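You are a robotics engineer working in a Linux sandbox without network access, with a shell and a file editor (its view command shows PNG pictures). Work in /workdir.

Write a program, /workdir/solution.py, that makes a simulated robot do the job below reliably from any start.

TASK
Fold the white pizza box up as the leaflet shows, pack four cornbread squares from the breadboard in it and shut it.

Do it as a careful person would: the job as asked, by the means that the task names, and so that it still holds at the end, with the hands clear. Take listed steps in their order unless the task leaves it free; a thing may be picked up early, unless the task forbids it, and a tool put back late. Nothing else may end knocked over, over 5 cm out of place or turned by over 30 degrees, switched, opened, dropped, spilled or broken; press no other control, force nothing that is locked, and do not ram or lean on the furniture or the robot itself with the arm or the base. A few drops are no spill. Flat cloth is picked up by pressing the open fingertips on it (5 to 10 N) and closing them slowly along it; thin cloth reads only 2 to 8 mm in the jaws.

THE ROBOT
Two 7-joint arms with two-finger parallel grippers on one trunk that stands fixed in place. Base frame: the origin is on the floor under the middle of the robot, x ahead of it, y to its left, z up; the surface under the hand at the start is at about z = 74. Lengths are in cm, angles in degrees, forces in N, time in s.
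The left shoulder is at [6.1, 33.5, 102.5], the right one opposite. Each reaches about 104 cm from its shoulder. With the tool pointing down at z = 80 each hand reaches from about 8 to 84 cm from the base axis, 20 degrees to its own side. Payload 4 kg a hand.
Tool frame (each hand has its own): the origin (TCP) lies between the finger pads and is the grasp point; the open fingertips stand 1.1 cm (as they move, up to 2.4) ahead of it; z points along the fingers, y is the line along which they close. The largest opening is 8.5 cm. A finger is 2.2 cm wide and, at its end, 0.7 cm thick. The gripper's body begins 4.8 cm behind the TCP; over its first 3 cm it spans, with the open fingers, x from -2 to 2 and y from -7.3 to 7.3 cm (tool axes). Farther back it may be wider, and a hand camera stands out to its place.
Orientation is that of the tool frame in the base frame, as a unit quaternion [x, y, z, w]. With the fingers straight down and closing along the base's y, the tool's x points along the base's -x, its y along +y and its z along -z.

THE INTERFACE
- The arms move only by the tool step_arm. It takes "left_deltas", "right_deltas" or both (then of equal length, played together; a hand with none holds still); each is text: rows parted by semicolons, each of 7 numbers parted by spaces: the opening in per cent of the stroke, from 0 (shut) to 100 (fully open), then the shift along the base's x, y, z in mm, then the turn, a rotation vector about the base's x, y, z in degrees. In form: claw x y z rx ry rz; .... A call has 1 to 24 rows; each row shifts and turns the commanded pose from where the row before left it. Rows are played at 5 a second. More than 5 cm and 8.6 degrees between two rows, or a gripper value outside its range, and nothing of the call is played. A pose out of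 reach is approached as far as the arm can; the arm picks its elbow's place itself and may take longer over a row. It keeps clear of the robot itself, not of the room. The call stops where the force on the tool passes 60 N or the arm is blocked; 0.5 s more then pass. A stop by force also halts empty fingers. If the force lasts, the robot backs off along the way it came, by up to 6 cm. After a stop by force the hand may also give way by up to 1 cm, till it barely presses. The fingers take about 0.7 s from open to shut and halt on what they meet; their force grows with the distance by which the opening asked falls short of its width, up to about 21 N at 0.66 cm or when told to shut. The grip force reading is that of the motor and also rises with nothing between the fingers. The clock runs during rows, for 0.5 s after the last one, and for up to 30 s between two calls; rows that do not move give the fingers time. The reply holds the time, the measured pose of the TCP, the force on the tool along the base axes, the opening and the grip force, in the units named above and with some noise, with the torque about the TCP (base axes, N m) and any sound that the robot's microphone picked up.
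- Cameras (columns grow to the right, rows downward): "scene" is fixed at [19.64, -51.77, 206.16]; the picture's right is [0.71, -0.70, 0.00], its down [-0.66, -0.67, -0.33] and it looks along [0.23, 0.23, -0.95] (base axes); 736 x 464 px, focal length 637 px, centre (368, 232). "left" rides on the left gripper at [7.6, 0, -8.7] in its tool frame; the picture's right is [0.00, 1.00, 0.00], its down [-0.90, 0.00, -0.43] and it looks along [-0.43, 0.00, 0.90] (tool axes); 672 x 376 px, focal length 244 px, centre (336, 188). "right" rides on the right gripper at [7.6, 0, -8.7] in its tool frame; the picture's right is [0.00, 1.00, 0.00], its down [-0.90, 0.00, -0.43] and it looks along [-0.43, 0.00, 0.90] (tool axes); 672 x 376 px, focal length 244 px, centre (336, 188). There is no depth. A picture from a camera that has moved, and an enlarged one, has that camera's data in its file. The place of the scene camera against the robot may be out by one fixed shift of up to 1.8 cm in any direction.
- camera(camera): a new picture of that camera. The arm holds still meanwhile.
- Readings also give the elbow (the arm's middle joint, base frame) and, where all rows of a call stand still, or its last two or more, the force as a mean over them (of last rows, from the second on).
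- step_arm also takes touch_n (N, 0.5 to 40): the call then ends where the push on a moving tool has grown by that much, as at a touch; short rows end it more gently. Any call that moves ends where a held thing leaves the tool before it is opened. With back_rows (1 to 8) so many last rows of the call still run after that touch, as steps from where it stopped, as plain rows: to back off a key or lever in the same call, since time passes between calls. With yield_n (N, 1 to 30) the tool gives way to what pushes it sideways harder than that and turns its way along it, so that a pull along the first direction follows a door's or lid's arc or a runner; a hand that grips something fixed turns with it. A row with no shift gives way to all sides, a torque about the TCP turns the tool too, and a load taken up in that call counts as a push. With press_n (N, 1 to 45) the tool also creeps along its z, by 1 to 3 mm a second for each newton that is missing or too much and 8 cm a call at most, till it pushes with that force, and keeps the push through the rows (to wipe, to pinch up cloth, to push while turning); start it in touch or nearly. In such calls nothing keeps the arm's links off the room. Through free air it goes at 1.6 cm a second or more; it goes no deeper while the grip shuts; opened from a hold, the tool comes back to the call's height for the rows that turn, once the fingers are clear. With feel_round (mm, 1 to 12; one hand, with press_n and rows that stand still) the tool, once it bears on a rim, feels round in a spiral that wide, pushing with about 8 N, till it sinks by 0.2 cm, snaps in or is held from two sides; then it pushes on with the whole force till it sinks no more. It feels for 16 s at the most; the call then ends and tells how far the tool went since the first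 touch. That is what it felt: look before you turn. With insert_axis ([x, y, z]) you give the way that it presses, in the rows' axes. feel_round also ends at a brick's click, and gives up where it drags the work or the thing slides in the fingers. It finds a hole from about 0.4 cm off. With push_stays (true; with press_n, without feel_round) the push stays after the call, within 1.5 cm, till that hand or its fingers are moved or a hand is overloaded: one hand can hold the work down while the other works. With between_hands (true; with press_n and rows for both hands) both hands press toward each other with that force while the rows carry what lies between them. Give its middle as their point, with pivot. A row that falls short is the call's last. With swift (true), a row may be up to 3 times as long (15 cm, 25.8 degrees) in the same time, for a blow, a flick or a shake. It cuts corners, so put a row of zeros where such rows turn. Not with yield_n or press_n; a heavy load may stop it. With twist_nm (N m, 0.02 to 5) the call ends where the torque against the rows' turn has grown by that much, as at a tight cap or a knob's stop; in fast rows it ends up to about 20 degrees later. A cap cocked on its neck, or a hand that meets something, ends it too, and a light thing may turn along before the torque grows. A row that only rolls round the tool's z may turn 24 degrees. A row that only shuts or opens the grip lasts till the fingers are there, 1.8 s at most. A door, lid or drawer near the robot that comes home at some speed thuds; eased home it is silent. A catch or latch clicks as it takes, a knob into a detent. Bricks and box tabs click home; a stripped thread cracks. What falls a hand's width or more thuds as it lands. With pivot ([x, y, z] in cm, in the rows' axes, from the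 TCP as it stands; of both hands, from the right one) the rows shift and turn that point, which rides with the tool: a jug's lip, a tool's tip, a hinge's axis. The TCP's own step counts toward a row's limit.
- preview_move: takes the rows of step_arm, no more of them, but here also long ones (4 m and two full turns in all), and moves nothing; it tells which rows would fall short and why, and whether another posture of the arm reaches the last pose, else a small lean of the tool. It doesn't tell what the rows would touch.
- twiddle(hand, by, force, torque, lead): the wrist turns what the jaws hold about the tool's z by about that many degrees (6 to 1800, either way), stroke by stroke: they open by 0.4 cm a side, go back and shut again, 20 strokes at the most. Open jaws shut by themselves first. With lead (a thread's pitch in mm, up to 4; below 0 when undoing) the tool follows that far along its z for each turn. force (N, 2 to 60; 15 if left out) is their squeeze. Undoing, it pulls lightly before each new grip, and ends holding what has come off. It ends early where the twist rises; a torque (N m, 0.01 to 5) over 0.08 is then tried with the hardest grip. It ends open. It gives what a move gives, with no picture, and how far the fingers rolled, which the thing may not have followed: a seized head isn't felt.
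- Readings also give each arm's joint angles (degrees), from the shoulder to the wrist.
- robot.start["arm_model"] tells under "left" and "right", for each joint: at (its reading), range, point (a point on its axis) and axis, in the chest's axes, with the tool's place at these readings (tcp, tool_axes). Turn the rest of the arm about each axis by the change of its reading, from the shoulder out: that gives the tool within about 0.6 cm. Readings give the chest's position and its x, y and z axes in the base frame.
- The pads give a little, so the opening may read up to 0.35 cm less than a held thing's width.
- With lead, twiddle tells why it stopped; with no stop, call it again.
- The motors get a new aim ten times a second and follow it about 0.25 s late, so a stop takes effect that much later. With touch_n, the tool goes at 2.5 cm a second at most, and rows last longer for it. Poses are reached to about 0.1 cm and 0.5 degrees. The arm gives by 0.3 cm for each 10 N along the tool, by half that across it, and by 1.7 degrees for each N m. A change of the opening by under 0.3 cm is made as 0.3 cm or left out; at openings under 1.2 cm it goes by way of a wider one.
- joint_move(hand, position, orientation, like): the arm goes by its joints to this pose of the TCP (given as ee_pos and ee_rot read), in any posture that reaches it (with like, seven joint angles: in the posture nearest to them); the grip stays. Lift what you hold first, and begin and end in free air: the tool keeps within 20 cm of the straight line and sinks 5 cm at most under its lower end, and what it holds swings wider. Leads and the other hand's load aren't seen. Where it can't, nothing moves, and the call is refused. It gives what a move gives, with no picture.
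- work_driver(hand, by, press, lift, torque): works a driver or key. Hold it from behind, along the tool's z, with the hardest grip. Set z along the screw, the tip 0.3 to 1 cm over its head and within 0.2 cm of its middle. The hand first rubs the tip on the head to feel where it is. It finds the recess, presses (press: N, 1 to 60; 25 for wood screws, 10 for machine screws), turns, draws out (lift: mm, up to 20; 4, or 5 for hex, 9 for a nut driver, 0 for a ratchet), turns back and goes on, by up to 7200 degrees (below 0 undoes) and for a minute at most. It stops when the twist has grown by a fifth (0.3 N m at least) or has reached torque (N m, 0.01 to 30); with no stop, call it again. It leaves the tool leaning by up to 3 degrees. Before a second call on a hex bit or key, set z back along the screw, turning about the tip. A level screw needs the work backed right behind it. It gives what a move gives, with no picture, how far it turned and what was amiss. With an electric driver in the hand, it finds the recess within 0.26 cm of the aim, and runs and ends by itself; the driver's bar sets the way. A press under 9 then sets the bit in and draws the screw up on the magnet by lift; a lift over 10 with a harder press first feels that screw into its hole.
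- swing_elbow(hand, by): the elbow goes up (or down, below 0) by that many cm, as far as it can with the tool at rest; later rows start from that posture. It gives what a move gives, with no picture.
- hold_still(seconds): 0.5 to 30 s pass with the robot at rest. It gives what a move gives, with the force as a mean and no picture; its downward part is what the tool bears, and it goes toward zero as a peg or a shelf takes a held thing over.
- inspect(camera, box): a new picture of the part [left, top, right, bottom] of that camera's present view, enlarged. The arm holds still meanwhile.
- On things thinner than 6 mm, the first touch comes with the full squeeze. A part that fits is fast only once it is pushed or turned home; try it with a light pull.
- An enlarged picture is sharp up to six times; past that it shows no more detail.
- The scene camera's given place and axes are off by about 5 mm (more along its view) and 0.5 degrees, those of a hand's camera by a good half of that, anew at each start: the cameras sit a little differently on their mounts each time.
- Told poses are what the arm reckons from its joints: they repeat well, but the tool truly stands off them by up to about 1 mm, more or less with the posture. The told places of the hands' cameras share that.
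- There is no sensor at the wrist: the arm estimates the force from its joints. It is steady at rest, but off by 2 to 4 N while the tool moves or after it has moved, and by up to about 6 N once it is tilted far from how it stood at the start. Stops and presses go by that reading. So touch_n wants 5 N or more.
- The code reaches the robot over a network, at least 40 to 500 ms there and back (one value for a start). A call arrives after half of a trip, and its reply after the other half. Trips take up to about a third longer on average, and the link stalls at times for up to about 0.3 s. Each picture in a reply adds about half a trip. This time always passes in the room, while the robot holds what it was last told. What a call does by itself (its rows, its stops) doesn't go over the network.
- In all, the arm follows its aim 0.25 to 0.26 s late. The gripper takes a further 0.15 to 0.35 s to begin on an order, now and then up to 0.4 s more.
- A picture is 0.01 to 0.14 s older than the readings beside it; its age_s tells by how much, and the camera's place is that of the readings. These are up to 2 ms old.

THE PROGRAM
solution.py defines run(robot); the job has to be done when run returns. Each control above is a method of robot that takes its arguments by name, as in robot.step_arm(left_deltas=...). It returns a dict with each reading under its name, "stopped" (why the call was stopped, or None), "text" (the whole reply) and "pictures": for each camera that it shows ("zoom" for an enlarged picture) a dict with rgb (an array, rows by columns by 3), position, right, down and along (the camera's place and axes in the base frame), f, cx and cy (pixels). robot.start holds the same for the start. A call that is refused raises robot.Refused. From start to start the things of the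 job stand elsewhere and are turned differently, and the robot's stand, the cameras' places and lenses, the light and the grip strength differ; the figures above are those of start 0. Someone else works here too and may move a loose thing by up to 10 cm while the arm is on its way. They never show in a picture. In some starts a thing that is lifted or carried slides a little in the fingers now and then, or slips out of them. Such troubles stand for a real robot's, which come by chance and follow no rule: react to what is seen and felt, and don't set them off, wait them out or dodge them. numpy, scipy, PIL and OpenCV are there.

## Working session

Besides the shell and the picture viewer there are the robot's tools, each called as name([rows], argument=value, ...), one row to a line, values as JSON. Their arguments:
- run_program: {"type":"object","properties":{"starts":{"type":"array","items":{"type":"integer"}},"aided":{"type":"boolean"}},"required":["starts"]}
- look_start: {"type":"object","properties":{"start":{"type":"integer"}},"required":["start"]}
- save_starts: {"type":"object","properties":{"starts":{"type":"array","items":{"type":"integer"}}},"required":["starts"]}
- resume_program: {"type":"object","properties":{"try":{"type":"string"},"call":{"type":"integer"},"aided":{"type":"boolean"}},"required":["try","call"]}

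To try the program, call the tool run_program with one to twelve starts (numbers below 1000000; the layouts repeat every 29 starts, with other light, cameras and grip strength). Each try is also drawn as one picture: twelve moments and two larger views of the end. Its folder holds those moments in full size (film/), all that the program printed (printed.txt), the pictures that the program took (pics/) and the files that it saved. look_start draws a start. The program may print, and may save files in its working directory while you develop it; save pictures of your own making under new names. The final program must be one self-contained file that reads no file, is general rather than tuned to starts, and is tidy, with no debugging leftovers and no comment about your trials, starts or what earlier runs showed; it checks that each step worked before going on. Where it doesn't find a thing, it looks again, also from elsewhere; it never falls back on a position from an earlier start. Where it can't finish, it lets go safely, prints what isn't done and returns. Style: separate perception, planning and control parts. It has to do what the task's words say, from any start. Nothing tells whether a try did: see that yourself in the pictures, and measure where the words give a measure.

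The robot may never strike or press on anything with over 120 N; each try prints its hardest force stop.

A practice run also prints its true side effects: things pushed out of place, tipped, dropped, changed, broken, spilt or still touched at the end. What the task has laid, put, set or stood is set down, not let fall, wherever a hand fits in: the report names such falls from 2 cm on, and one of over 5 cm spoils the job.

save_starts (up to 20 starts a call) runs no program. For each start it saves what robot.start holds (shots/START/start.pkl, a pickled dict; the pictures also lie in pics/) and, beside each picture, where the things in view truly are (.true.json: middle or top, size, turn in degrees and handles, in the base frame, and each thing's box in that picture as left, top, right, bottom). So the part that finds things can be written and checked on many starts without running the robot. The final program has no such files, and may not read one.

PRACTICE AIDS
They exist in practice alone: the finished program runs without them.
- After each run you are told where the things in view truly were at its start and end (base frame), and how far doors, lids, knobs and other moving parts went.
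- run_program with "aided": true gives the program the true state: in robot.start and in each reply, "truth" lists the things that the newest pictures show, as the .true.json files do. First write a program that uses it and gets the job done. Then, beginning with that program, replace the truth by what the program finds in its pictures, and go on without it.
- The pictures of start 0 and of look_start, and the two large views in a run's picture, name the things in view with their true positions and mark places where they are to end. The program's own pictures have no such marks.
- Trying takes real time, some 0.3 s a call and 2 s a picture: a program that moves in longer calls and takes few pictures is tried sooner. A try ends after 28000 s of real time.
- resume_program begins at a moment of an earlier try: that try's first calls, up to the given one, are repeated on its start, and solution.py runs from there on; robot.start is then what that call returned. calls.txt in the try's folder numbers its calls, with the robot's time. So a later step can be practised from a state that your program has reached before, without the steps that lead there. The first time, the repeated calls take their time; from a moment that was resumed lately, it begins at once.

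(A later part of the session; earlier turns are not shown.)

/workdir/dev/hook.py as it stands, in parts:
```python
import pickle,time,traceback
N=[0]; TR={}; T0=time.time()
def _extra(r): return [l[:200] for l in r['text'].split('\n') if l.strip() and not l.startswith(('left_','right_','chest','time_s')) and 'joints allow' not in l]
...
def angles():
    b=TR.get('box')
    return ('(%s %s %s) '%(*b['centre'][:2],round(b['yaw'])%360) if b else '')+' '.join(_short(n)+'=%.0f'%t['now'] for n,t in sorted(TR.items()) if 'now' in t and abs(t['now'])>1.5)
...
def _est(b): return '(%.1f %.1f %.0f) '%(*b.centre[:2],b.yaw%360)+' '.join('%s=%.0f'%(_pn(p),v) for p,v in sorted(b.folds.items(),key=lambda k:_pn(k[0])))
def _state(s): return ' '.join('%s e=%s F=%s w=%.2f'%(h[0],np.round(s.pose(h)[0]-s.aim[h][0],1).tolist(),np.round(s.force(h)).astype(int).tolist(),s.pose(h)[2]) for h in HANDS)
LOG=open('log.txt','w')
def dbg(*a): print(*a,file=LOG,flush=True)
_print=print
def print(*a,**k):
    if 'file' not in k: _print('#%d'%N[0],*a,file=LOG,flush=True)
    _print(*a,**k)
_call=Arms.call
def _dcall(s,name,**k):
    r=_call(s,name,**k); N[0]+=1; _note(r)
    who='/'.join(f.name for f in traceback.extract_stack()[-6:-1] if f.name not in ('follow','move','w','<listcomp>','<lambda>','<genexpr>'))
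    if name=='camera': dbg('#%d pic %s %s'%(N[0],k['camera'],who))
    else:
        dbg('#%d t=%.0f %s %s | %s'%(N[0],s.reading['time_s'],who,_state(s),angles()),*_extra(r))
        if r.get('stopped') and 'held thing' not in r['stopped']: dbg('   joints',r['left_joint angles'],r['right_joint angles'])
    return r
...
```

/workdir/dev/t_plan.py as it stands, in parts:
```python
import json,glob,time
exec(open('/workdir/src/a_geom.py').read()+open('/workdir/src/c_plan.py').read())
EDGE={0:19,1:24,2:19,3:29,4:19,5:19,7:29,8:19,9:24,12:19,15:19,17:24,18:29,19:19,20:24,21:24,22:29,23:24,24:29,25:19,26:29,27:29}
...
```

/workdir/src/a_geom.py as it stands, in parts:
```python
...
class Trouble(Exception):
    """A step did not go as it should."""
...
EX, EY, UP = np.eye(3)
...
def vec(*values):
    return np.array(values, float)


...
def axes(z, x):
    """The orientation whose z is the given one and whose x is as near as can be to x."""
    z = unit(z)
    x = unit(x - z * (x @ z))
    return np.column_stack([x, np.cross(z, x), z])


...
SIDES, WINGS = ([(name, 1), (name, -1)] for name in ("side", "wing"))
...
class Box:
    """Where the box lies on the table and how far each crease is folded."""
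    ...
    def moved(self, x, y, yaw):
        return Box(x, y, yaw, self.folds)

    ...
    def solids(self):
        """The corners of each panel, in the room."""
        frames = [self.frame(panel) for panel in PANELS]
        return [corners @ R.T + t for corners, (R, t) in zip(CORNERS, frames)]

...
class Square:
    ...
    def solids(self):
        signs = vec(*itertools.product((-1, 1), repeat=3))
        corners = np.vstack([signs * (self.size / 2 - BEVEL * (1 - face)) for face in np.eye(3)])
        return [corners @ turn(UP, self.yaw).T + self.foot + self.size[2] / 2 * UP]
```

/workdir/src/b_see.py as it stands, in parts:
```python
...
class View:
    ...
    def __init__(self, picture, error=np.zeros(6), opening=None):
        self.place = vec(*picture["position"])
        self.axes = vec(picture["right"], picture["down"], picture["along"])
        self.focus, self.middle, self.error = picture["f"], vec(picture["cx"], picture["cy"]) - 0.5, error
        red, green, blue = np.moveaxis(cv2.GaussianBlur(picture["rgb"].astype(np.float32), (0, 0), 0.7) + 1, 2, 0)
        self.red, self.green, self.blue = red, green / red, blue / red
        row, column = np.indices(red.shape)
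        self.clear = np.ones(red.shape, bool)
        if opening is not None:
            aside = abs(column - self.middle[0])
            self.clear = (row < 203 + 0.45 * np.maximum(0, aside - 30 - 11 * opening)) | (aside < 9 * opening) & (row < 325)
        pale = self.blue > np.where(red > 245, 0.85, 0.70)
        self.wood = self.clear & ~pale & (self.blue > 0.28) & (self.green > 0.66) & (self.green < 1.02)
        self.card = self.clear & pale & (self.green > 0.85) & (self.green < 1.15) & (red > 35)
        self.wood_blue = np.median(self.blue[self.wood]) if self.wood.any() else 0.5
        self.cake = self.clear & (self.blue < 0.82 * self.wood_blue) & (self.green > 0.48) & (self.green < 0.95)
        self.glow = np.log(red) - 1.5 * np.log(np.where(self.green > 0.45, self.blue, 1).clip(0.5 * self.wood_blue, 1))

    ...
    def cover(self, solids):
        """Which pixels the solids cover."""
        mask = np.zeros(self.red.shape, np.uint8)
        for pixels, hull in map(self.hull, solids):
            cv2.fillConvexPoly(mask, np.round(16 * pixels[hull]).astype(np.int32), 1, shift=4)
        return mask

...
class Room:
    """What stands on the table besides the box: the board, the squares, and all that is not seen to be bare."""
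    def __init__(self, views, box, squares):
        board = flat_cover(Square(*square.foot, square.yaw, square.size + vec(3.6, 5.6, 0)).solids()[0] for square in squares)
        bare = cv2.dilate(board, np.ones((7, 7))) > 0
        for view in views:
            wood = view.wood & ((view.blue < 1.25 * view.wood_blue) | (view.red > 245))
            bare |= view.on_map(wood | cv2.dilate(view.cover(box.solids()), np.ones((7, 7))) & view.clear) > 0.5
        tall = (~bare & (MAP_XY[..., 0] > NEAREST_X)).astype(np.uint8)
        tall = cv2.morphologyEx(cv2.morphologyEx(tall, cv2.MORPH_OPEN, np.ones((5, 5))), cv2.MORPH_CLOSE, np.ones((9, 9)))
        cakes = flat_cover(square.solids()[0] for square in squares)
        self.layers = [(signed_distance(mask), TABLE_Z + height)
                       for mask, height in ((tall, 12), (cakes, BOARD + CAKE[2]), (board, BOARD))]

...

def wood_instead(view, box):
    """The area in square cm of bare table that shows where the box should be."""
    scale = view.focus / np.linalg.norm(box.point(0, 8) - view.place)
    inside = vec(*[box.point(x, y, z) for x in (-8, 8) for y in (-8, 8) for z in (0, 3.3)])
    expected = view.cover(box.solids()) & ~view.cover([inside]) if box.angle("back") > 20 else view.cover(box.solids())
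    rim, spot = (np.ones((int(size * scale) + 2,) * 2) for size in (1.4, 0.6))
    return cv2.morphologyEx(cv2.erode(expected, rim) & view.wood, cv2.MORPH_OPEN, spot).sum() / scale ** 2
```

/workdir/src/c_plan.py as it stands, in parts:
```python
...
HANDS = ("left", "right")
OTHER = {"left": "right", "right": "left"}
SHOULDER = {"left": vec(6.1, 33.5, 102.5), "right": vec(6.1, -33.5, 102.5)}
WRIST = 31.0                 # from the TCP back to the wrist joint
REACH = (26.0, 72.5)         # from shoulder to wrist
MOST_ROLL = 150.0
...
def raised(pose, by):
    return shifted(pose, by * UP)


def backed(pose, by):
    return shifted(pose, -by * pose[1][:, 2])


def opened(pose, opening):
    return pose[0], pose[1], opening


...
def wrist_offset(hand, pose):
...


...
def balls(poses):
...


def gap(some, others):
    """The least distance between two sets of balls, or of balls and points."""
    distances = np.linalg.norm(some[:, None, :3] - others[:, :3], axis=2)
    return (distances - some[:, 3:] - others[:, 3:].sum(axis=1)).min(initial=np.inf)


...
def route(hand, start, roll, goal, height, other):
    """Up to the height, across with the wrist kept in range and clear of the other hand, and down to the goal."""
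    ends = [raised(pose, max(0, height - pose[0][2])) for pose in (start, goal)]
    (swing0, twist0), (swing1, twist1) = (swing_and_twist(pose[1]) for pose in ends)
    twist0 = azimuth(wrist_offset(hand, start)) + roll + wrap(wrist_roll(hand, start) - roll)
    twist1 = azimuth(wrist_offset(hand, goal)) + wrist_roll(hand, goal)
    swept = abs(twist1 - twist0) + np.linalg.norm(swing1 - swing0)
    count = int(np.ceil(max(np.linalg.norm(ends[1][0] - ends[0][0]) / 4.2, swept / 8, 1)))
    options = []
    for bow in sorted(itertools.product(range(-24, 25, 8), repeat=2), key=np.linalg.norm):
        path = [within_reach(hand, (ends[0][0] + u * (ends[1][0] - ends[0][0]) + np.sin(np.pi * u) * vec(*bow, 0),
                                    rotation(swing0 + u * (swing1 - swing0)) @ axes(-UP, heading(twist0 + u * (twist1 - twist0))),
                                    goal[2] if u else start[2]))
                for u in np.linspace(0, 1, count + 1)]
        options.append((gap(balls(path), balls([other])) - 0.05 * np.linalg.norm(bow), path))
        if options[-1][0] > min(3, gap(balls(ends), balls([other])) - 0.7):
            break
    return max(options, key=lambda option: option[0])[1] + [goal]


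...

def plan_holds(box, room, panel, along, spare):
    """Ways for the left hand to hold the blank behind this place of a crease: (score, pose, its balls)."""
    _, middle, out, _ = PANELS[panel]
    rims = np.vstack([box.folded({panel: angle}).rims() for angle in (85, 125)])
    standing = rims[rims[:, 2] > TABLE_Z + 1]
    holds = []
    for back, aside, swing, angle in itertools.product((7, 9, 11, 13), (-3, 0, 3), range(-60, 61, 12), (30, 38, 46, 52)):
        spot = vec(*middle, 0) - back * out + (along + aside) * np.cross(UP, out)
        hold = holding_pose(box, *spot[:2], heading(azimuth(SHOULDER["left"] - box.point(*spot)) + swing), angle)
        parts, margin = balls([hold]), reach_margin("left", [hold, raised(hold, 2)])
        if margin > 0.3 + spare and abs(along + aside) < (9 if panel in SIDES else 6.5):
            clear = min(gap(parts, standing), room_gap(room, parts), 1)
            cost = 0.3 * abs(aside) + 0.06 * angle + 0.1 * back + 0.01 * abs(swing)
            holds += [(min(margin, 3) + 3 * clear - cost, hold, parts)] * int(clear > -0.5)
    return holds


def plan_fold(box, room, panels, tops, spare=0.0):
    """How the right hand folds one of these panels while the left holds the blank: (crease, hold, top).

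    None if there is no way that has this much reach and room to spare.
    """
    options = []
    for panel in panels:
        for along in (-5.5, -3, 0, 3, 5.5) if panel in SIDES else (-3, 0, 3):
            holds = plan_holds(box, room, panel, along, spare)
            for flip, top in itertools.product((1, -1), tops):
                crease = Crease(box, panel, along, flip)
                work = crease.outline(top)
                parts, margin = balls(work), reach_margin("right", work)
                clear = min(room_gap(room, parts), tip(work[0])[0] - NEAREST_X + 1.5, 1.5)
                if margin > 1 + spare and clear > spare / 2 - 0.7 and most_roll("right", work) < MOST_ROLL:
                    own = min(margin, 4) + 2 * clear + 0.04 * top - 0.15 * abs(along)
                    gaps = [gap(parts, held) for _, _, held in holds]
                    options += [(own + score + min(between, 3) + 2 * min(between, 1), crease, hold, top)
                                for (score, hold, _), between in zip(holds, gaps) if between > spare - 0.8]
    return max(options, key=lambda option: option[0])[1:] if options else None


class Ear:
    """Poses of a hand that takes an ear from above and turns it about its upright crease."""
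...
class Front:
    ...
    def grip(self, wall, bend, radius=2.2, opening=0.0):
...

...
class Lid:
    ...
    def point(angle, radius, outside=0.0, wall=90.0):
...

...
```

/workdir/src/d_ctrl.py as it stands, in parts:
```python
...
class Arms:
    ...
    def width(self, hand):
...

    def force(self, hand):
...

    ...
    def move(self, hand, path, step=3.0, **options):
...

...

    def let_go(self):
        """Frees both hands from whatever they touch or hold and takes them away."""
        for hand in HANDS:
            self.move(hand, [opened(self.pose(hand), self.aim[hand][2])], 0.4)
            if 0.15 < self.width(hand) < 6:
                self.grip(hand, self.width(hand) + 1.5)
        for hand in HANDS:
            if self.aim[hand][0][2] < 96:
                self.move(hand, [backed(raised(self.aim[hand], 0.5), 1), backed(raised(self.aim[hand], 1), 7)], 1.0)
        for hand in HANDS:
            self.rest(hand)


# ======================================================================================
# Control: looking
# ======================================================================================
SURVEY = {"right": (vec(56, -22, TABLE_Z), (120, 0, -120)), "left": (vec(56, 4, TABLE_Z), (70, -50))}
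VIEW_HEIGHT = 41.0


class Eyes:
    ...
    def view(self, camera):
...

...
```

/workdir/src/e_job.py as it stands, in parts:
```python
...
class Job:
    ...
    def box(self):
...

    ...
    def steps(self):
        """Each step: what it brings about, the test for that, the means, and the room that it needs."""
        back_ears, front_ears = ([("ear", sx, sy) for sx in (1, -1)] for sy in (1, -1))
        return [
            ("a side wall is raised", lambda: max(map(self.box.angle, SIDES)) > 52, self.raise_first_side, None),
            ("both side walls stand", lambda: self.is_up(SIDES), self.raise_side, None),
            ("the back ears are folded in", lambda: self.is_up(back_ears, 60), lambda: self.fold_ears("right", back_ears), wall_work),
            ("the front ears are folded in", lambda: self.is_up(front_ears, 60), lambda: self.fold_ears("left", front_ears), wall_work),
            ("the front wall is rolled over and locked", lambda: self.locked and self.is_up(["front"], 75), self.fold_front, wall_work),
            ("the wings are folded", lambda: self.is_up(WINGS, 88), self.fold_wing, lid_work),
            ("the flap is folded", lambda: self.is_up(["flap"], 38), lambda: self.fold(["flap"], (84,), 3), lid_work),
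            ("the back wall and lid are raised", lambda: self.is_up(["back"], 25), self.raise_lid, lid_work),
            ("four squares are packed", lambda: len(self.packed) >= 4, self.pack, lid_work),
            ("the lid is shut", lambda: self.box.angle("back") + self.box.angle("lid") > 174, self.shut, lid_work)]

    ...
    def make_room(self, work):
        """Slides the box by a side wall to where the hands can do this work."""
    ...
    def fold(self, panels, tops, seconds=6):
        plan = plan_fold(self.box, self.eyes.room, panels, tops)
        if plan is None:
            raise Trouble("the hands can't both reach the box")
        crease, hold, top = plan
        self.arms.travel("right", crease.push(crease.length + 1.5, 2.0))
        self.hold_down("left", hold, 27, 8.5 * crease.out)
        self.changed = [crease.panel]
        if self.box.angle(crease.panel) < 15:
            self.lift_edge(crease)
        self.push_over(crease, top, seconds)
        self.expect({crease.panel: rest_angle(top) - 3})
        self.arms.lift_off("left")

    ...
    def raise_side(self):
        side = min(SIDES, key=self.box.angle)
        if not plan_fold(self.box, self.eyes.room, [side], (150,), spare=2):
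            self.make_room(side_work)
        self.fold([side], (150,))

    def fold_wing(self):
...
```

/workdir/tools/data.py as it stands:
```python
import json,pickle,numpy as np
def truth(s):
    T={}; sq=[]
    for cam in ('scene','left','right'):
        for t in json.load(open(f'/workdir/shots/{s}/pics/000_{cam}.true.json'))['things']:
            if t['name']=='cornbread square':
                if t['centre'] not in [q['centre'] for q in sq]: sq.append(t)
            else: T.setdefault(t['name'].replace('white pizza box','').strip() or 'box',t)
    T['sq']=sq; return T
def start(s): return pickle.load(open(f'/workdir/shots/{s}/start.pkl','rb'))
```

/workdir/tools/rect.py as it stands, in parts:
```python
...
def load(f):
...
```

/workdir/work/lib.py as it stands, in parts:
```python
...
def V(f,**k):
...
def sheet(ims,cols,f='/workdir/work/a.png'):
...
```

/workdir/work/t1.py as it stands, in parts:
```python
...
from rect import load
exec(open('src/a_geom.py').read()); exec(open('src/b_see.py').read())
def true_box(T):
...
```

```bash
cd /workdir; sed -i 's|    r=_call(s,name,\*\*k); N\[0\]+=1; _note(r)|    r=_call(s,name,**k); N[0]+=1; _note(r); LAST[:]=[name,k,r]|; s|^N=\[0\]; TR={}|LAST=[]; N=[0]; TR={}|' dev/hook.py; ls runs/045_start3/pics | grep png | tr '\n' ' ' | cut -c1-900; grep "^#10[34]" runs/045_start3/log.txt | cut -c1-700; cat >> work/lib.py <<'E'
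import pickle
def state(run,call):
    d=pickle.load(open(f'/workdir/runs/{run}/state_{call}.pkl','rb')); d['B']=Box(*d['box']); r=d['room']=Room.__new__(Room); r.layers=[(a.astype(np.float32),z) for a,z in d['layers']]; return d
def pics(run,cam=''): return sorted(glob.glob(f'/workdir/runs/{run}/pics/*{cam}.png'))
E
```

```text
000_left.png 000_right.png 000_scene.png 005_right.png 008_right.png 010_right.png 013_scene.png 015_left.png 018_left.png 024_scene.png 025_left.png 032_scene.png 053_right.png 055_right.png 059_scene.png 060_left.png 067_scene.png 077_right.png 079_right.png 083_scene.png 084_left.png 090_scene.png 099_right.png 102_right.png 106_scene.png 107_left.png 113_scene.png 122_right.png 124_right.png 
#103 t=218 raise_side/fold/travel l e=[0.0, 0.0, -0.0] F=[-1, -1, -1] w=0.00 r e=[-0.7, 26.7, -26.3] F=[2, 0, 1] w=0.00 | (61.2 -10.9 79) lbe=-11 ls=85
#104 t=220 fold/hold_down/travel l e=[5.5, -17.7, -6.2] F=[0, -2, -3] w=0.00 r e=[0.0, 0.0, 0.0] F=[1, 0, 1] w=0.00 | (61.2 -10.9 79) lbe=-11 ls=85 left hand out of reach, approached as far as the arm can: row 6 (row 6: the arm would meet the other arm; short by 1.4 cm and 2.0 degrees)
#104 Trying again, because a move was cut short (out of reach).
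```

```bash
cd /workdir; cat > work/t10.py <<'E'
exec(open('work/lib.py').read())
ims=[]
for run,call,f,cam,w in (('045_start3',42,'067_scene','scene',None),('045_start1',43,None,'right',2.6)):
    d=state(run,call); f=f'runs/{run}/pics/{f}.png' if f else pics(run,'right')[6]; v=V(f,error=d['errors'][cam],opening=w); b=d['B']
    print(f,wood_instead(v,b)); im=v.rgb.copy(); c=v.cover(b.solids()); cv2.drawContours(im,cv2.findContours(c,cv2.RETR_EXTERNAL,cv2.CHAIN_APPROX_NONE)[0],-1,(0,0,255),1); im[(c>0)&v.wood]=(255,0,0)
    ims.append(cv2.resize(im,(672,400)))
sheet(ims,2)
E
python3 work/t10.py
```

```text
runs/045_start3/pics/067_scene.png 12.1588305402091
/workdir/runs/045_start1/pics/061_right.png 8.303492000696433
```

View /workdir/work/a.png

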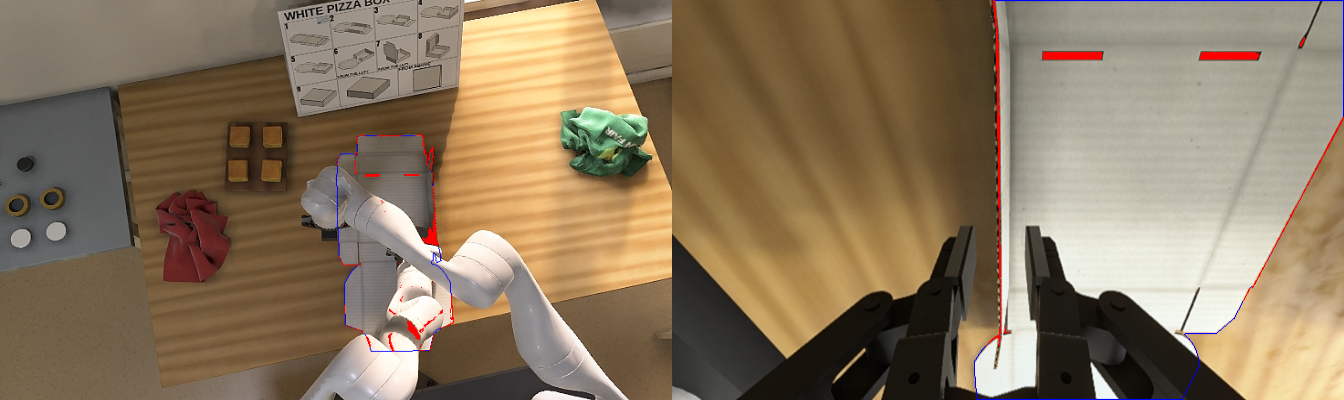

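```bash
cd /workdir; python3 - <<'E'
p='src/b_see.py'; s=open(p).read()
s=s.replace('''        self.cake = self.clear &''','''        self.bare = self.wood & ((self.blue < 1.2 * self.wood_blue) | (red > 245) & (self.blue < 0.75))
        self.cake = self.clear &''')
s=s.replace('''            wood = view.wood & ((view.blue < 1.25 * view.wood_blue) | (view.red > 245))
''','''            wood = view.bare | view.wood & (view.red > 245)
''')
a=s.index("def wood_instead(")
s=s[:a]+'''def wood_instead(view, box):
    """The area in square cm of bare table that shows where the box should be."""
    scale = view.focus / np.linalg.norm(box.point(0, 0) - view.place)
    inside = vec(*[box.point(x, y, z) for x in (-7, 7) for y in (-9.5, 8) for z in (0, 3.3)])
    rim, spot = (np.ones((int(size * scale) + 2,) * 2) for size in (1.4, 0.6))
    expected = cv2.erode(view.cover(box.solids()), rim) & ~view.cover([inside])
    return cv2.morphologyEx(expected & view.bare, cv2.MORPH_OPEN, spot).sum() / scale ** 2
'''
open(p,'w').write(s)
p='src/c_plan.py'; s=open(p).read()
s=s.replace('''def gap(some, others):''','''def arm_balls(hand, poses):
    """The balls of the hand and of the forearm, with the elbow straight up."""
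    forearms = []
    for pose in poses:
        wrist = wrist_offset(hand, pose)
        span, (ahead, _, above) = np.linalg.norm(wrist), axes(wrist, UP).T[::-1]
        along = min((span ** 2 + UPPER_ARM ** 2 - FOREARM ** 2) / (2 * span), UPPER_ARM)
        elbow = along * ahead + np.sqrt(UPPER_ARM ** 2 - along ** 2) * above
        forearms += [(*(SHOULDER[hand] + place), 6.5) for place in np.linspace(elbow, wrist, 5)[:-1]]
    return np.vstack([balls(poses), forearms])


def gap(some, others):''')
s=s.replace('''WRIST = 31.0                 # from the TCP back to the wrist joint
''','''UPPER_ARM, FOREARM = 42.0, 31.4
WRIST = 31.0                 # from the TCP back to the wrist joint
''')
s=s.replace('''        options.append((gap(balls(path), balls([other])) - 0.05 * np.linalg.norm(bow), path))
        if options[-1][0] > min(3, gap(balls(ends), balls([other])) - 0.7):''','''        options.append((gap(arm_balls(hand, path), obstacle) - 0.05 * np.linalg.norm(bow), path))
        if options[-1][0] > min(3, gap(arm_balls(hand, ends), obstacle) - 0.7):''')
s=s.replace('''    options = []
    for bow in''','''    options, obstacle = [], arm_balls(OTHER[hand], [other])
    for bow in''')
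s=s.replace('''                    options += [(own + score + min(between, 3) + 2 * min(between, 1), crease, hold, top)
                                for (score, hold, _), between in zip(holds, gaps) if between > spare - 0.8]''','''                    options += [(own + score + min(between, 3) + 2 * min(between, 1), crease, hold, top)
                                for (score, hold, _), between in zip(holds, gaps)
                                if between > spare - 0.8 and backed(hold, WRIST)[0][1] > work[0][0][1] + 5 * spare]''')
open(p,'w').write(s)
p='src/d_ctrl.py'; s=open(p).read()
a=s.index("    def let_go(self):"); b=s.index("# =====",a)
s=s[:a]+'''    def let_go(self):
        """Frees both hands from whatever they touch or hold and takes them away."""
        def unload(hand):
            self.move(hand, [opened(self.pose(hand), self.aim[hand][2])], 0.4)
            if self.aim[hand][2] < self.width(hand) - 0.1 or 0.6 < self.width(hand) < 1.3:
                self.grip(hand, self.width(hand) + 1.5)

        def draw_back(hand):
            if self.aim[hand][0][2] < 94:
                self.move(hand, [backed(raised(self.aim[hand], 0.5), 1), backed(raised(self.aim[hand], 1), 7)], 1.0)

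        for act, hand in itertools.product((unload, draw_back, self.rest, self.rest), HANDS):
            try:
                act(hand)
            except Trouble:
                continue


'''+s[b:]
open(p,'w').write(s)
p='dev/hook.py'; s=open(p).read()
s=s.replace("""        dbg('#%d t=%.0f %s %s | %s'%(N[0],s.reading['time_s'],who,_state(s),angles()),*_extra(r))""","""        PEND.append(('#%d t=%.0f %s'%(N[0],s.reading['time_s'],who),s,[angles(),*_extra(r)]))""")
s=s.replace("def dbg(*a): print(*a,file=LOG,flush=True)","""PEND=[]
def _flush():
    while PEND: h,s,t=PEND.pop(0); _print(h,_state(s),'|',*t,file=LOG,flush=True)
def dbg(*a): _flush(); _print(*a,file=LOG,flush=True)""")
s=s.replace("    r=_call(s,name,**k); N[0]+=1;","    _flush(); r=_call(s,name,**k); N[0]+=1;").replace("if 'file' not in k: _print('#%d'%N[0],*a,file=LOG,flush=True)","dbg('#%d'%N[0],*a)")
s=s.replace("'%s e=%s F=%s w=%.2f'%(h[0],np.round(s.pose(h)[0]-s.aim[h][0],1).tolist(),np.round(s.force(h)).astype(int).tolist(),s.pose(h)[2]) for h in HANDS)","'%s e%s F%s w%.2f'%(h[0].upper(),_v(s.pose(h)[0]-s.aim[h][0],1),_v(s.force(h),0),s.pose(h)[2]) for h in HANDS if s.aim[h][0][2]<96)")
s=s.replace("def _state(s)","def _v(v,n): return '('+','.join('%g'%(round(x,n)+0) for x in v)+')'\ndef _state(s)").replace("extract_stack()[-6:-1] if f.name not in ('follow','move','w','<listcomp>','<lambda>','<genexpr>'))","[f for f in traceback.extract_stack()[:-1] if f.name not in ('follow','move','w','<listcomp>','<lambda>','<genexpr>','carry_out','run','grip','wait','view')][-2:])").replace("traceback.[f for","[f for")
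open(p,'w').write(s)
E
cat > work/t10.py <<'E'
exec(open('work/lib.py').read())
for run,call in (('045_start3',42),('045_start1',43)):
    d=state(run,call); b=d['B']
    for f in pics(run)[14:22]:
        cam=f.split('_')[-1][:-4]; v=V(f,error=d['errors'][cam],opening=None if cam=='scene' else 2.6 if cam=='right' else 0)
        print(f[-13:],'%.2f'%v.wood_blue,['%.1f'%wood_instead(v,b.moved(*(b.centre[:2]+o),b.yaw)) for o in ((0,0),(1.5,0),(-1.5,0),(0,1.5),(0,-1.5),(3,0),(-3,0),(0,3),(0,-3))])
E
python3 work/t10.py; python3 work/t8.py 3 4 5 6 9 14 19 21 26 28| cut -c1-90
```

```text
059_scene.png 0.51 ['0.0', '0.0', '2.2', '0.0', '27.1', '33.7', '13.5', '61.4', '64.6']
/060_left.png 0.45 ['0.0', '0.0', '0.0', '26.6', '20.1', '0.0', '0.0', '78.6', '62.3']
067_scene.png 0.51 ['0.0', '0.0', '3.5', '0.0', '32.5', '32.7', '29.0', '50.2', '72.8']
077_right.png 0.49 ['0.0', '0.0', '10.8', '79.1', '2.7', '46.3', '26.9', '201.3', '72.4']
079_right.png 0.48 ['0.0', '20.0', '0.0', '23.3', '25.4', '76.9', '7.2', '126.7', '82.8']
083_scene.png 0.51 ['0.0', '0.0', '6.6', '0.0', '29.3', '33.2', '24.2', '57.7', '60.3']
/084_left.png 0.45 ['0.0', '0.0', '0.0', '20.5', '24.2', '0.0', '0.0', '72.5', '62.6']
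090_scene.png 0.51 ['0.0', '0.0', '7.2', '0.0', '31.7', '33.3', '27.5', '57.3', '62.1']
060_scene.png 0.50 ['0.0', '20.4', '21.3', '0.0', '30.8', '98.7', '90.8', '11.9', '95.8']
061_right.png 0.46 ['0.0', '0.0', '32.9', '0.0', '0.0', '0.0', '57.6', '0.0', '0.0']
069_right.png 0.46 ['0.0', '75.0', '0.0', '0.0', '25.1', '204.1', '88.6', '34.1', '104.3']
071_right.png 0.45 ['0.0', '17.2', '17.5', '11.6', '0.0', '125.9', '84.3', '63.5', '23.2']
074_scene.png 0.50 ['0.0', '21.1', '21.7', '0.0', '30.8', '98.7', '88.5', '10.3', '95.8']
075_right.png 0.47 ['0.0', '0.0', '31.0', '0.0', '0.0', '0.0', '57.4', '0.0', '0.0']
083_right.png 0.46 ['0.0', '75.7', '0.0', '0.0', '27.0', '207.1', '85.5', '32.7', '106.0']
085_right.png 0.46 ['0.0', '21.9', '18.7', '11.9', '0.0', '127.4', '81.3', '64.9', '25.6']
3 -1 top150 g2.8 r17/20 h[4, -1] a0 l30 | none | slide c8.5/2.1 (47 -19 180) l r2.7 c6.7 q
4 -1 top150 g3.7 r21/12 h[4, 3] a2 l38 | none | slide c7.5/0.5 (43 -22 175) l r2.7 c0.0 q1
5 -1 top150 g2.7 r18/8 h[4, -1] a0 l29 | none | slide c2.5/0.5 (43 -12 195) l r5.9 c1.8 q1
6 -1 top150 g2.8 r16/11 h[4, -1] a0 l29 | none | slide c0.5/0.5 (47 -19 180) l r2.7 c1.5 q
9 -1 top150 g3.7 r5/20 h[4, 6] a5 l38 | none | slide c2.0/2.0 (47 -19 180) l r2.7 c1.5 q14
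14 -1 top150 g3.7 r6/19 h[4, 0] a0 l38 | none | slide c3.6/2.0 (47 -19 180) l r2.7 c3.4 q1
19 -1 top150 g3.7 r15/22 h[4, 0] a0 l38 | none | slide c2.5/2.5 (47 -19 180) l r2.7 c3.1 q
21 -1 top150 g3.7 r7/18 h[4, -3] a-2 l38 | none | slide c-0.5/-0.5 (48 -17 190) l r2.8 c0.
26 -1 top150 g3.7 r8/21 h[4, 0] a0 l38 | none | slide c0.7/0.7 (47 -19 180) l r2.7 c3.0 q1
28 -1 top150 g3.2 r17/6 h[4, -1] a0 l37 | +1 top150 g2.8 r3/21 h[0, 8] a5 l46 | slide c9.0
```

```bash
cd /workdir; python3 - <<'E'
p='src/c_plan.py'; s=open(p).read()
s=s.replace("def plan_holds(box, room, panel, along, spare):","def plan_holds(box, room, panel, along):").replace("margin > 0.3 + spare and","margin > 0.3 and")
s=s.replace('''def plan_fold(box, room, panels, tops, spare=0.0):
    """How the right hand folds one of these panels while the left holds the blank: (crease, hold, top).

    None if there is no way that has this much reach and room to spare.
    """''','''def plan_fold(box, room, panels, tops):
    """How the right hand folds one of these panels while the left holds the blank: (crease, hold, top)."""''')
s=s.replace("plan_holds(box, room, panel, along, spare)","plan_holds(box, room, panel, along)").replace("margin > 1 + spare and clear > spare / 2 - 0.7","margin > 1 and clear > -0.7")
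s=s.replace("between > spare - 0.8 and backed(hold, WRIST)[0][1] > work[0][0][1] + 5 * spare]","between > -0.8 and backed(hold, WRIST)[0][1] > work[0][0][1] + 4]")
s=s.replace('''    return max(options, key=lambda option: option[0])[1:] if options else None


class Ear''','''    if not options:
        raise Trouble("the hands can't both reach the box")
    return max(options, key=lambda option: option[0])[1:]


class Ear''')
open(p,'w').write(s)
p='src/e_job.py'; s=open(p).read()
s=s.replace('''        plan = plan_fold(self.box, self.eyes.room, panels, tops)
        if plan is None:
            raise Trouble("the hands can't both reach the box")
        crease, hold, top = plan
''','''        crease, hold, top = plan_fold(self.box, self.eyes.room, panels, tops)
''')
s=s.replace('''        side = min(SIDES, key=self.box.angle)
        if not plan_fold(self.box, self.eyes.room, [side], (150,), spare=2):
            self.make_room(side_work)
        self.fold([side], (150,))
''','''        self.fold([min(SIDES, key=self.box.angle)], (150,))
''').replace("self.raise_side, None)","self.raise_side, side_work)")
open(p,'w').write(s)
E
(python3 work/mock.py 0 4 12 14 22 24 26 > work/m0.txt 2>&1 &  python3 work/mock.py 1 3 9 11 19 21 > work/m1.txt 2>&1; wait); cat work/m0.txt work/m1.txt | cut -c1-230; ./mkdev
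```

```text
0 t=904 | reach -1.9 fold_ears/pinch/grip | reach -0.3 fold_ears | reach -1.9 fold_ears/lower | reach -0.8 fold_ears/travel | reach -0.3 fold_front/lift_front_wall | reach -0.5 fold_front/lock_front_wall
4 t=836
12 t=821 | reach -0.3 shut/travel
14 t=823
22 t=844
24 t=908 | gap -0.4 raise_first_side/fold/push_over+right
26 t=800
1 t=815
3 t=824
9 t=813
11 t=839
19 t=812
21 t=837
```

run_program(starts=[1,3], aided=true)

```text
start 1: the program ran to its end; ended at 802 s after 353 calls; force stops 0; side effects: none; picture: runs/046_start1/film.png
truly, at the start (base frame, cm): white pizza box middle [60.8, -18.3, 74.1], turned 166.0 degrees; cornbread square middle [68.2, 7.6, 76.5], turned 90.0 degrees; white pizza box inside top [60.7, -18.4, 74.3], turned 166.0 degrees; cornbread square middle [59.3, 15.9, 76.5], turned 91.0 degrees; cornbread square middle [59.0, 7.9, 76.5], turned 87.0 degrees; cornbread square middle [68.5, 15.6, 76.5], turned 85.0 degrees; white pizza box right side middle [50.0, -15.6, 74.1], turned to 0.0 degrees (shut 90.0, open 0.0); white pizza box right back ear middle [47.2, -26.8, 74.1], turned to 0.0 degrees (shut 90.0, open 0.0); white pizza box back wall middle [57.9, -29.5, 74.1], turned to -0.0 degrees (shut 90.0, open 0.0); white pizza box right front ear middle [52.9, -4.2, 74.1], turned to -0.0 degrees (shut 90.0, open 0.0); white pizza box front wall middle [63.6, -7.0, 74.1], turned to -0.0 degrees (shut 90.0, open 0.0); white pizza box right lid wing middle [45.3, -38.2, 74.1], turned to 0.0 degrees (shut 90.0, open 0.0); napkin middle [60.7, 32.2, 75.8], its own corners [[64.8, 34.4, 74.1], [70.3, 28.4, 74.1], [62.2, 23.3, 74.1], [49.6, 41.0, 74.1]], 29% lying open; white pizza box wall top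 middle [64.3, -4.3, 74.1], turned to -0.0 degrees (shut 90.0, open 0.0); white pizza box left side middle [71.5, -21.0, 74.1], turned to 0.0 degrees (shut 90.0, open 0.0); white pizza box lid middle [55.2, -40.3, 74.1], turned to 0.0 degrees (shut 90.0, open 0.0)
truly, at the end (base frame, cm): white pizza box middle [49.3, -11.1, 74.2], turned 180.0 degrees; cornbread square middle [68.2, 7.6, 76.5], turned 90.0 degrees; white pizza box inside top [49.3, -11.3, 74.3], turned 180.0 degrees; cornbread square middle [59.3, 15.9, 76.5], turned 91.0 degrees; cornbread square middle [59.0, 7.9, 76.5], turned 87.0 degrees; cornbread square middle [68.5, 15.6, 76.5], turned 85.0 degrees; white pizza box lid flap middle [49.2, -44.5, 74.2], turned to 0.1 degrees (shut 90.0, open 0.0); white pizza box right lid wing middle [41.2, -34.2, 76.1], turned to 93.8 degrees (shut 90.0, open 0.0); white pizza box lid middle [49.2, -33.9, 74.1], turned to 0.0 degrees (shut 90.0, open 0.0); white pizza box wall top middle [49.3, -2.3, 79.1], turned to 85.4 degrees (shut 90.0, open 0.0); white pizza box left lid wing middle [57.3, -34.2, 76.1], turned to 93.0 degrees (shut 90.0, open 0.0); napkin middle [60.7, 32.2, 75.8], its own corners [[64.8, 34.4, 74.1], [70.3, 28.4, 74.1], [62.2, 23.3, 74.1], [49.6, 41.0, 74.1]], 29% lying open; white pizza box inner wall middle [49.3, -2.7, 76.7], turned to 93.8 degrees (shut 90.0, open 0.0); breadboard middle [63.7, 11.8, 74.5], turned 88.0 degrees; white pizza box right back ear middle [43.3, -20.2, 76.6], turned to 83.6 degrees (shut 90.0, open 0.0); white pizza box back wall middle [49.3, -22.8, 74.2], turned to -0.0 degrees (shut 90.0, open 0.0)
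truly, parts that move: white pizza box right side turns from 90 (shut) to 0 (open) degrees: 0 at the start, 0 to 144.8 on the way, 89.4 at the end; white pizza box right back ear turns from 90 (shut) to 0 (open) degrees: 0 at the start, -24 to 142.6 on the way, 83.6 at the end; white pizza box back wall turns from 90 (shut) to 0 (open) degrees: -0 at the start, -0.6 to 0.1 on the way, -0 at the end; white pizza box right front ear turns from 90 (shut) to 0 (open) degrees: -0 at the start, -24.1 to 142 on the way, 89.6 at the end; white pizza box front wall turns from 90 (shut) to 0 (open) degrees: -0 at the start, -0 to 90.6 on the way, 89.4 at the end; white pizza box right lid wing turns from 90 (shut) to 0 (open) degrees: 0 at the start, 0 to 158.9 on the way, 93.8 at the end; white pizza box wall top turns from 90 (shut) to 0 (open) degrees: -0 at the start, -0 to 87 on the way, 85.4 at the end; white pizza box left side turns from 90 (shut) to 0 (open) degrees: 0 at the start, 0 to 142.7 on the way, 89 at the end
Trying again, because the box has been moved.
Trying again, because the box has been moved.
Trying again, because the box has been moved.
Trying again, because the box has been moved.
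Trying again, because the box has been moved.
Trying again, because the box has been moved.
Stopped because the tries ran out. Not done: the flap is folded; the back wall and lid are raised; four squares are packed; the lid is shut.
END t=802 calls=353 real=1214

start 3: the program ran to its end; ended at 1038 s after 501 calls; force stops 0; side effects: none; picture: runs/046_start3/film.png
truly, at the start (base frame, cm): white pizza box middle [61.1, -10.9, 74.2], turned 79.0 degrees; cornbread square middle [78.0, 23.6, 76.5], turned -100.0 degrees; white pizza box inside top [61.0, -10.8, 74.3], turned 79.0 degrees; cornbread square middle [76.2, 15.8, 76.5], turned -105.0 degrees; cornbread square middle [85.2, 13.8, 76.5], turned -99.0 degrees; cornbread square middle [87.0, 21.7, 76.5], turned -103.0 degrees; white pizza box left back ear middle [47.6, -19.5, 74.2], turned to -0.0 degrees (shut 90.0, open 0.0); white pizza box left side middle [58.9, -21.8, 74.2], turned to -0.0 degrees (shut 90.0, open 0.0); white pizza box back wall middle [49.7, -8.6, 74.2], turned to -0.1 degrees (shut 90.0, open 0.0); white pizza box left lid wing middle [36.5, -16.2, 74.1], turned to 0.0 degrees (shut 90.0, open 0.0); white pizza box lid middle [38.9, -6.4, 74.1], turned to 0.1 degrees (shut 90.0, open 0.0); white pizza box right back ear middle [52.0, 2.3, 74.2], turned to -0.0 degrees (shut 90.0, open 0.0); white pizza box left front ear middle [70.4, -24.1, 74.2], turned to -0.0 degrees (shut 90.0, open 0.0); white pizza box right side middle [63.3, 0.0, 74.2], turned to -0.0 degrees (shut 90.0, open 0.0); white pizza box front wall middle [72.5, -13.2, 74.2], turned to -0.0 degrees (shut 90.0, open 0.0); napkin middle [65.7, 37.2, 75.8], its own corners [[69.8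, 39.4, 74.1], [75.3, 33.4, 74.1], [67.2, 28.4, 74.1], [54.6, 46.0, 74.1]], 29% lying open
truly, at the end (base frame, cm): white pizza box middle [48.4, -20.2, 74.1], turned 177.0 degrees; cornbread square middle [51.4, -24.7, 75.8], turned 176.0 degrees; white pizza box inside top [48.4, -20.4, 74.3], turned 177.0 degrees; cornbread square middle [44.7, -24.2, 75.8], turned 176.0 degrees; cornbread square middle [44.7, -24.1, 78.8], turned 176.0 degrees; cornbread square middle [51.9, -18.0, 75.8], turned 176.0 degrees; white pizza box lid flap middle [46.9, -45.6, 89.8], turned to 50.8 degrees (shut 90.0, open 0.0); white pizza box right lid wing middle [39.2, -38.3, 83.0], turned to 93.4 degrees (shut 90.0, open 0.0); white pizza box lid middle [47.2, -40.0, 81.4], turned to 36.7 degrees (shut 90.0, open 0.0); white pizza box left lid wing middle [55.3, -39.3, 83.0], turned to 93.7 degrees (shut 90.0, open 0.0); white pizza box right back ear middle [41.9, -29.0, 76.6], turned to 82.8 degrees (shut 90.0, open 0.0); white pizza box back wall middle [47.7, -31.8, 74.6], turned to 10.6 degrees (shut 90.0, open 0.0); white pizza box left back ear middle [53.8, -29.7, 76.6], turned to 83.2 degrees (shut 90.0, open 0.0); white pizza box right side middle [39.7, -19.7, 76.6], turned to 89.0 degrees (shut 90.0, open 0.0); napkin middle [65.7, 37.2, 75.8], its own corners [[69.8, 39.4, 74.1], [75.3, 33.4, 74.1], [67.2, 28.4, 74.1], [54.6, 46.0, 74.1]], 29% lying open; green t-shirt middle [67.2, -65.9, 77.0], its own corners (two of the hem, then the upper outer ends) [[68.3, -69.1, 74.9], [69.0, -66.5, 74.1], [75.8, -60.1, 74.1], [57.2, -68.6, 74.2]], the middle of its top edge [65.5, -61.5, 74.2], 21% lying open
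truly, parts that move: white pizza box left back ear turns from 90 (shut) to 0 (open) degrees: -0 at the start, -23.5 to 142.1 on the way, 83.2 at the end; white pizza box left side turns from 90 (shut) to 0 (open) degrees: -0 at the start, -0 to 144.6 on the way, 89 at the end; white pizza box back wall turns from 90 (shut) to 0 (open) degrees: -0.1 at the start, -0.7 to 10.7 on the way, 10.6 at the end; white pizza box left lid wing turns from 90 (shut) to 0 (open) degrees: 0 at the start, 0 to 159.1 on the way, 93.7 at the end; white pizza box lid turns from 90 (shut) to 0 (open) degrees: 0.1 at the start, -0 to 79 on the way, 36.7 at the end; white pizza box right back ear turns from 90 (shut) to 0 (open) degrees: -0 at the start, -26.1 to 141.3 on the way, 82.8 at the end; white pizza box left front ear turns from 90 (shut) to 0 (open) degrees: -0 at the start, -23.5 to 142.5 on the way, 89.6 at the end; white pizza box right side turns from 90 (shut) to 0 (open) degrees: -0 at the start, -0 to 145.6 on the way, 89 at the end
Trying again, because no more squares are in sight.
Trying again, because no more squares are in sight.
Trying again, because no more squares are in sight.
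Trying again, because no more squares are in sight.
Trying again, because no more squares are in sight.
Stopped because the tries ran out. Not done: four squares are packed; the lid is shut.
END t=1038 calls=501 real=1476
```

```bash
cd /workdir && ls && ls runs | tail -5 && ls runs/046_start1 | head -50 && wc -l src/*.py
```

```text
__pycache__
dev
mk
mkdev
mkfinal
pics
runs
shots
solution.py
src
start0
tools
work
044_start4
045_start1
045_start3
046_start1
046_start3
calls.txt
film
film.png
log.txt
pics
printed.txt
solution.py
state_117.pkl
state_15.pkl
state_151.pkl
state_204.pkl
state_217.pkl
state_245.pkl
state_272.pkl
state_285.pkl
state_298.pkl
state_311.pkl
state_324.pkl
state_337.pkl
state_350.pkl
state_42.pkl
state_55.pkl
state_83.pkl
  160 src/a_geom.py
  314 src/b_see.py
  528 src/c_plan.py
  212 src/d_ctrl.py
  365 src/e_job.py
 1579 total
```

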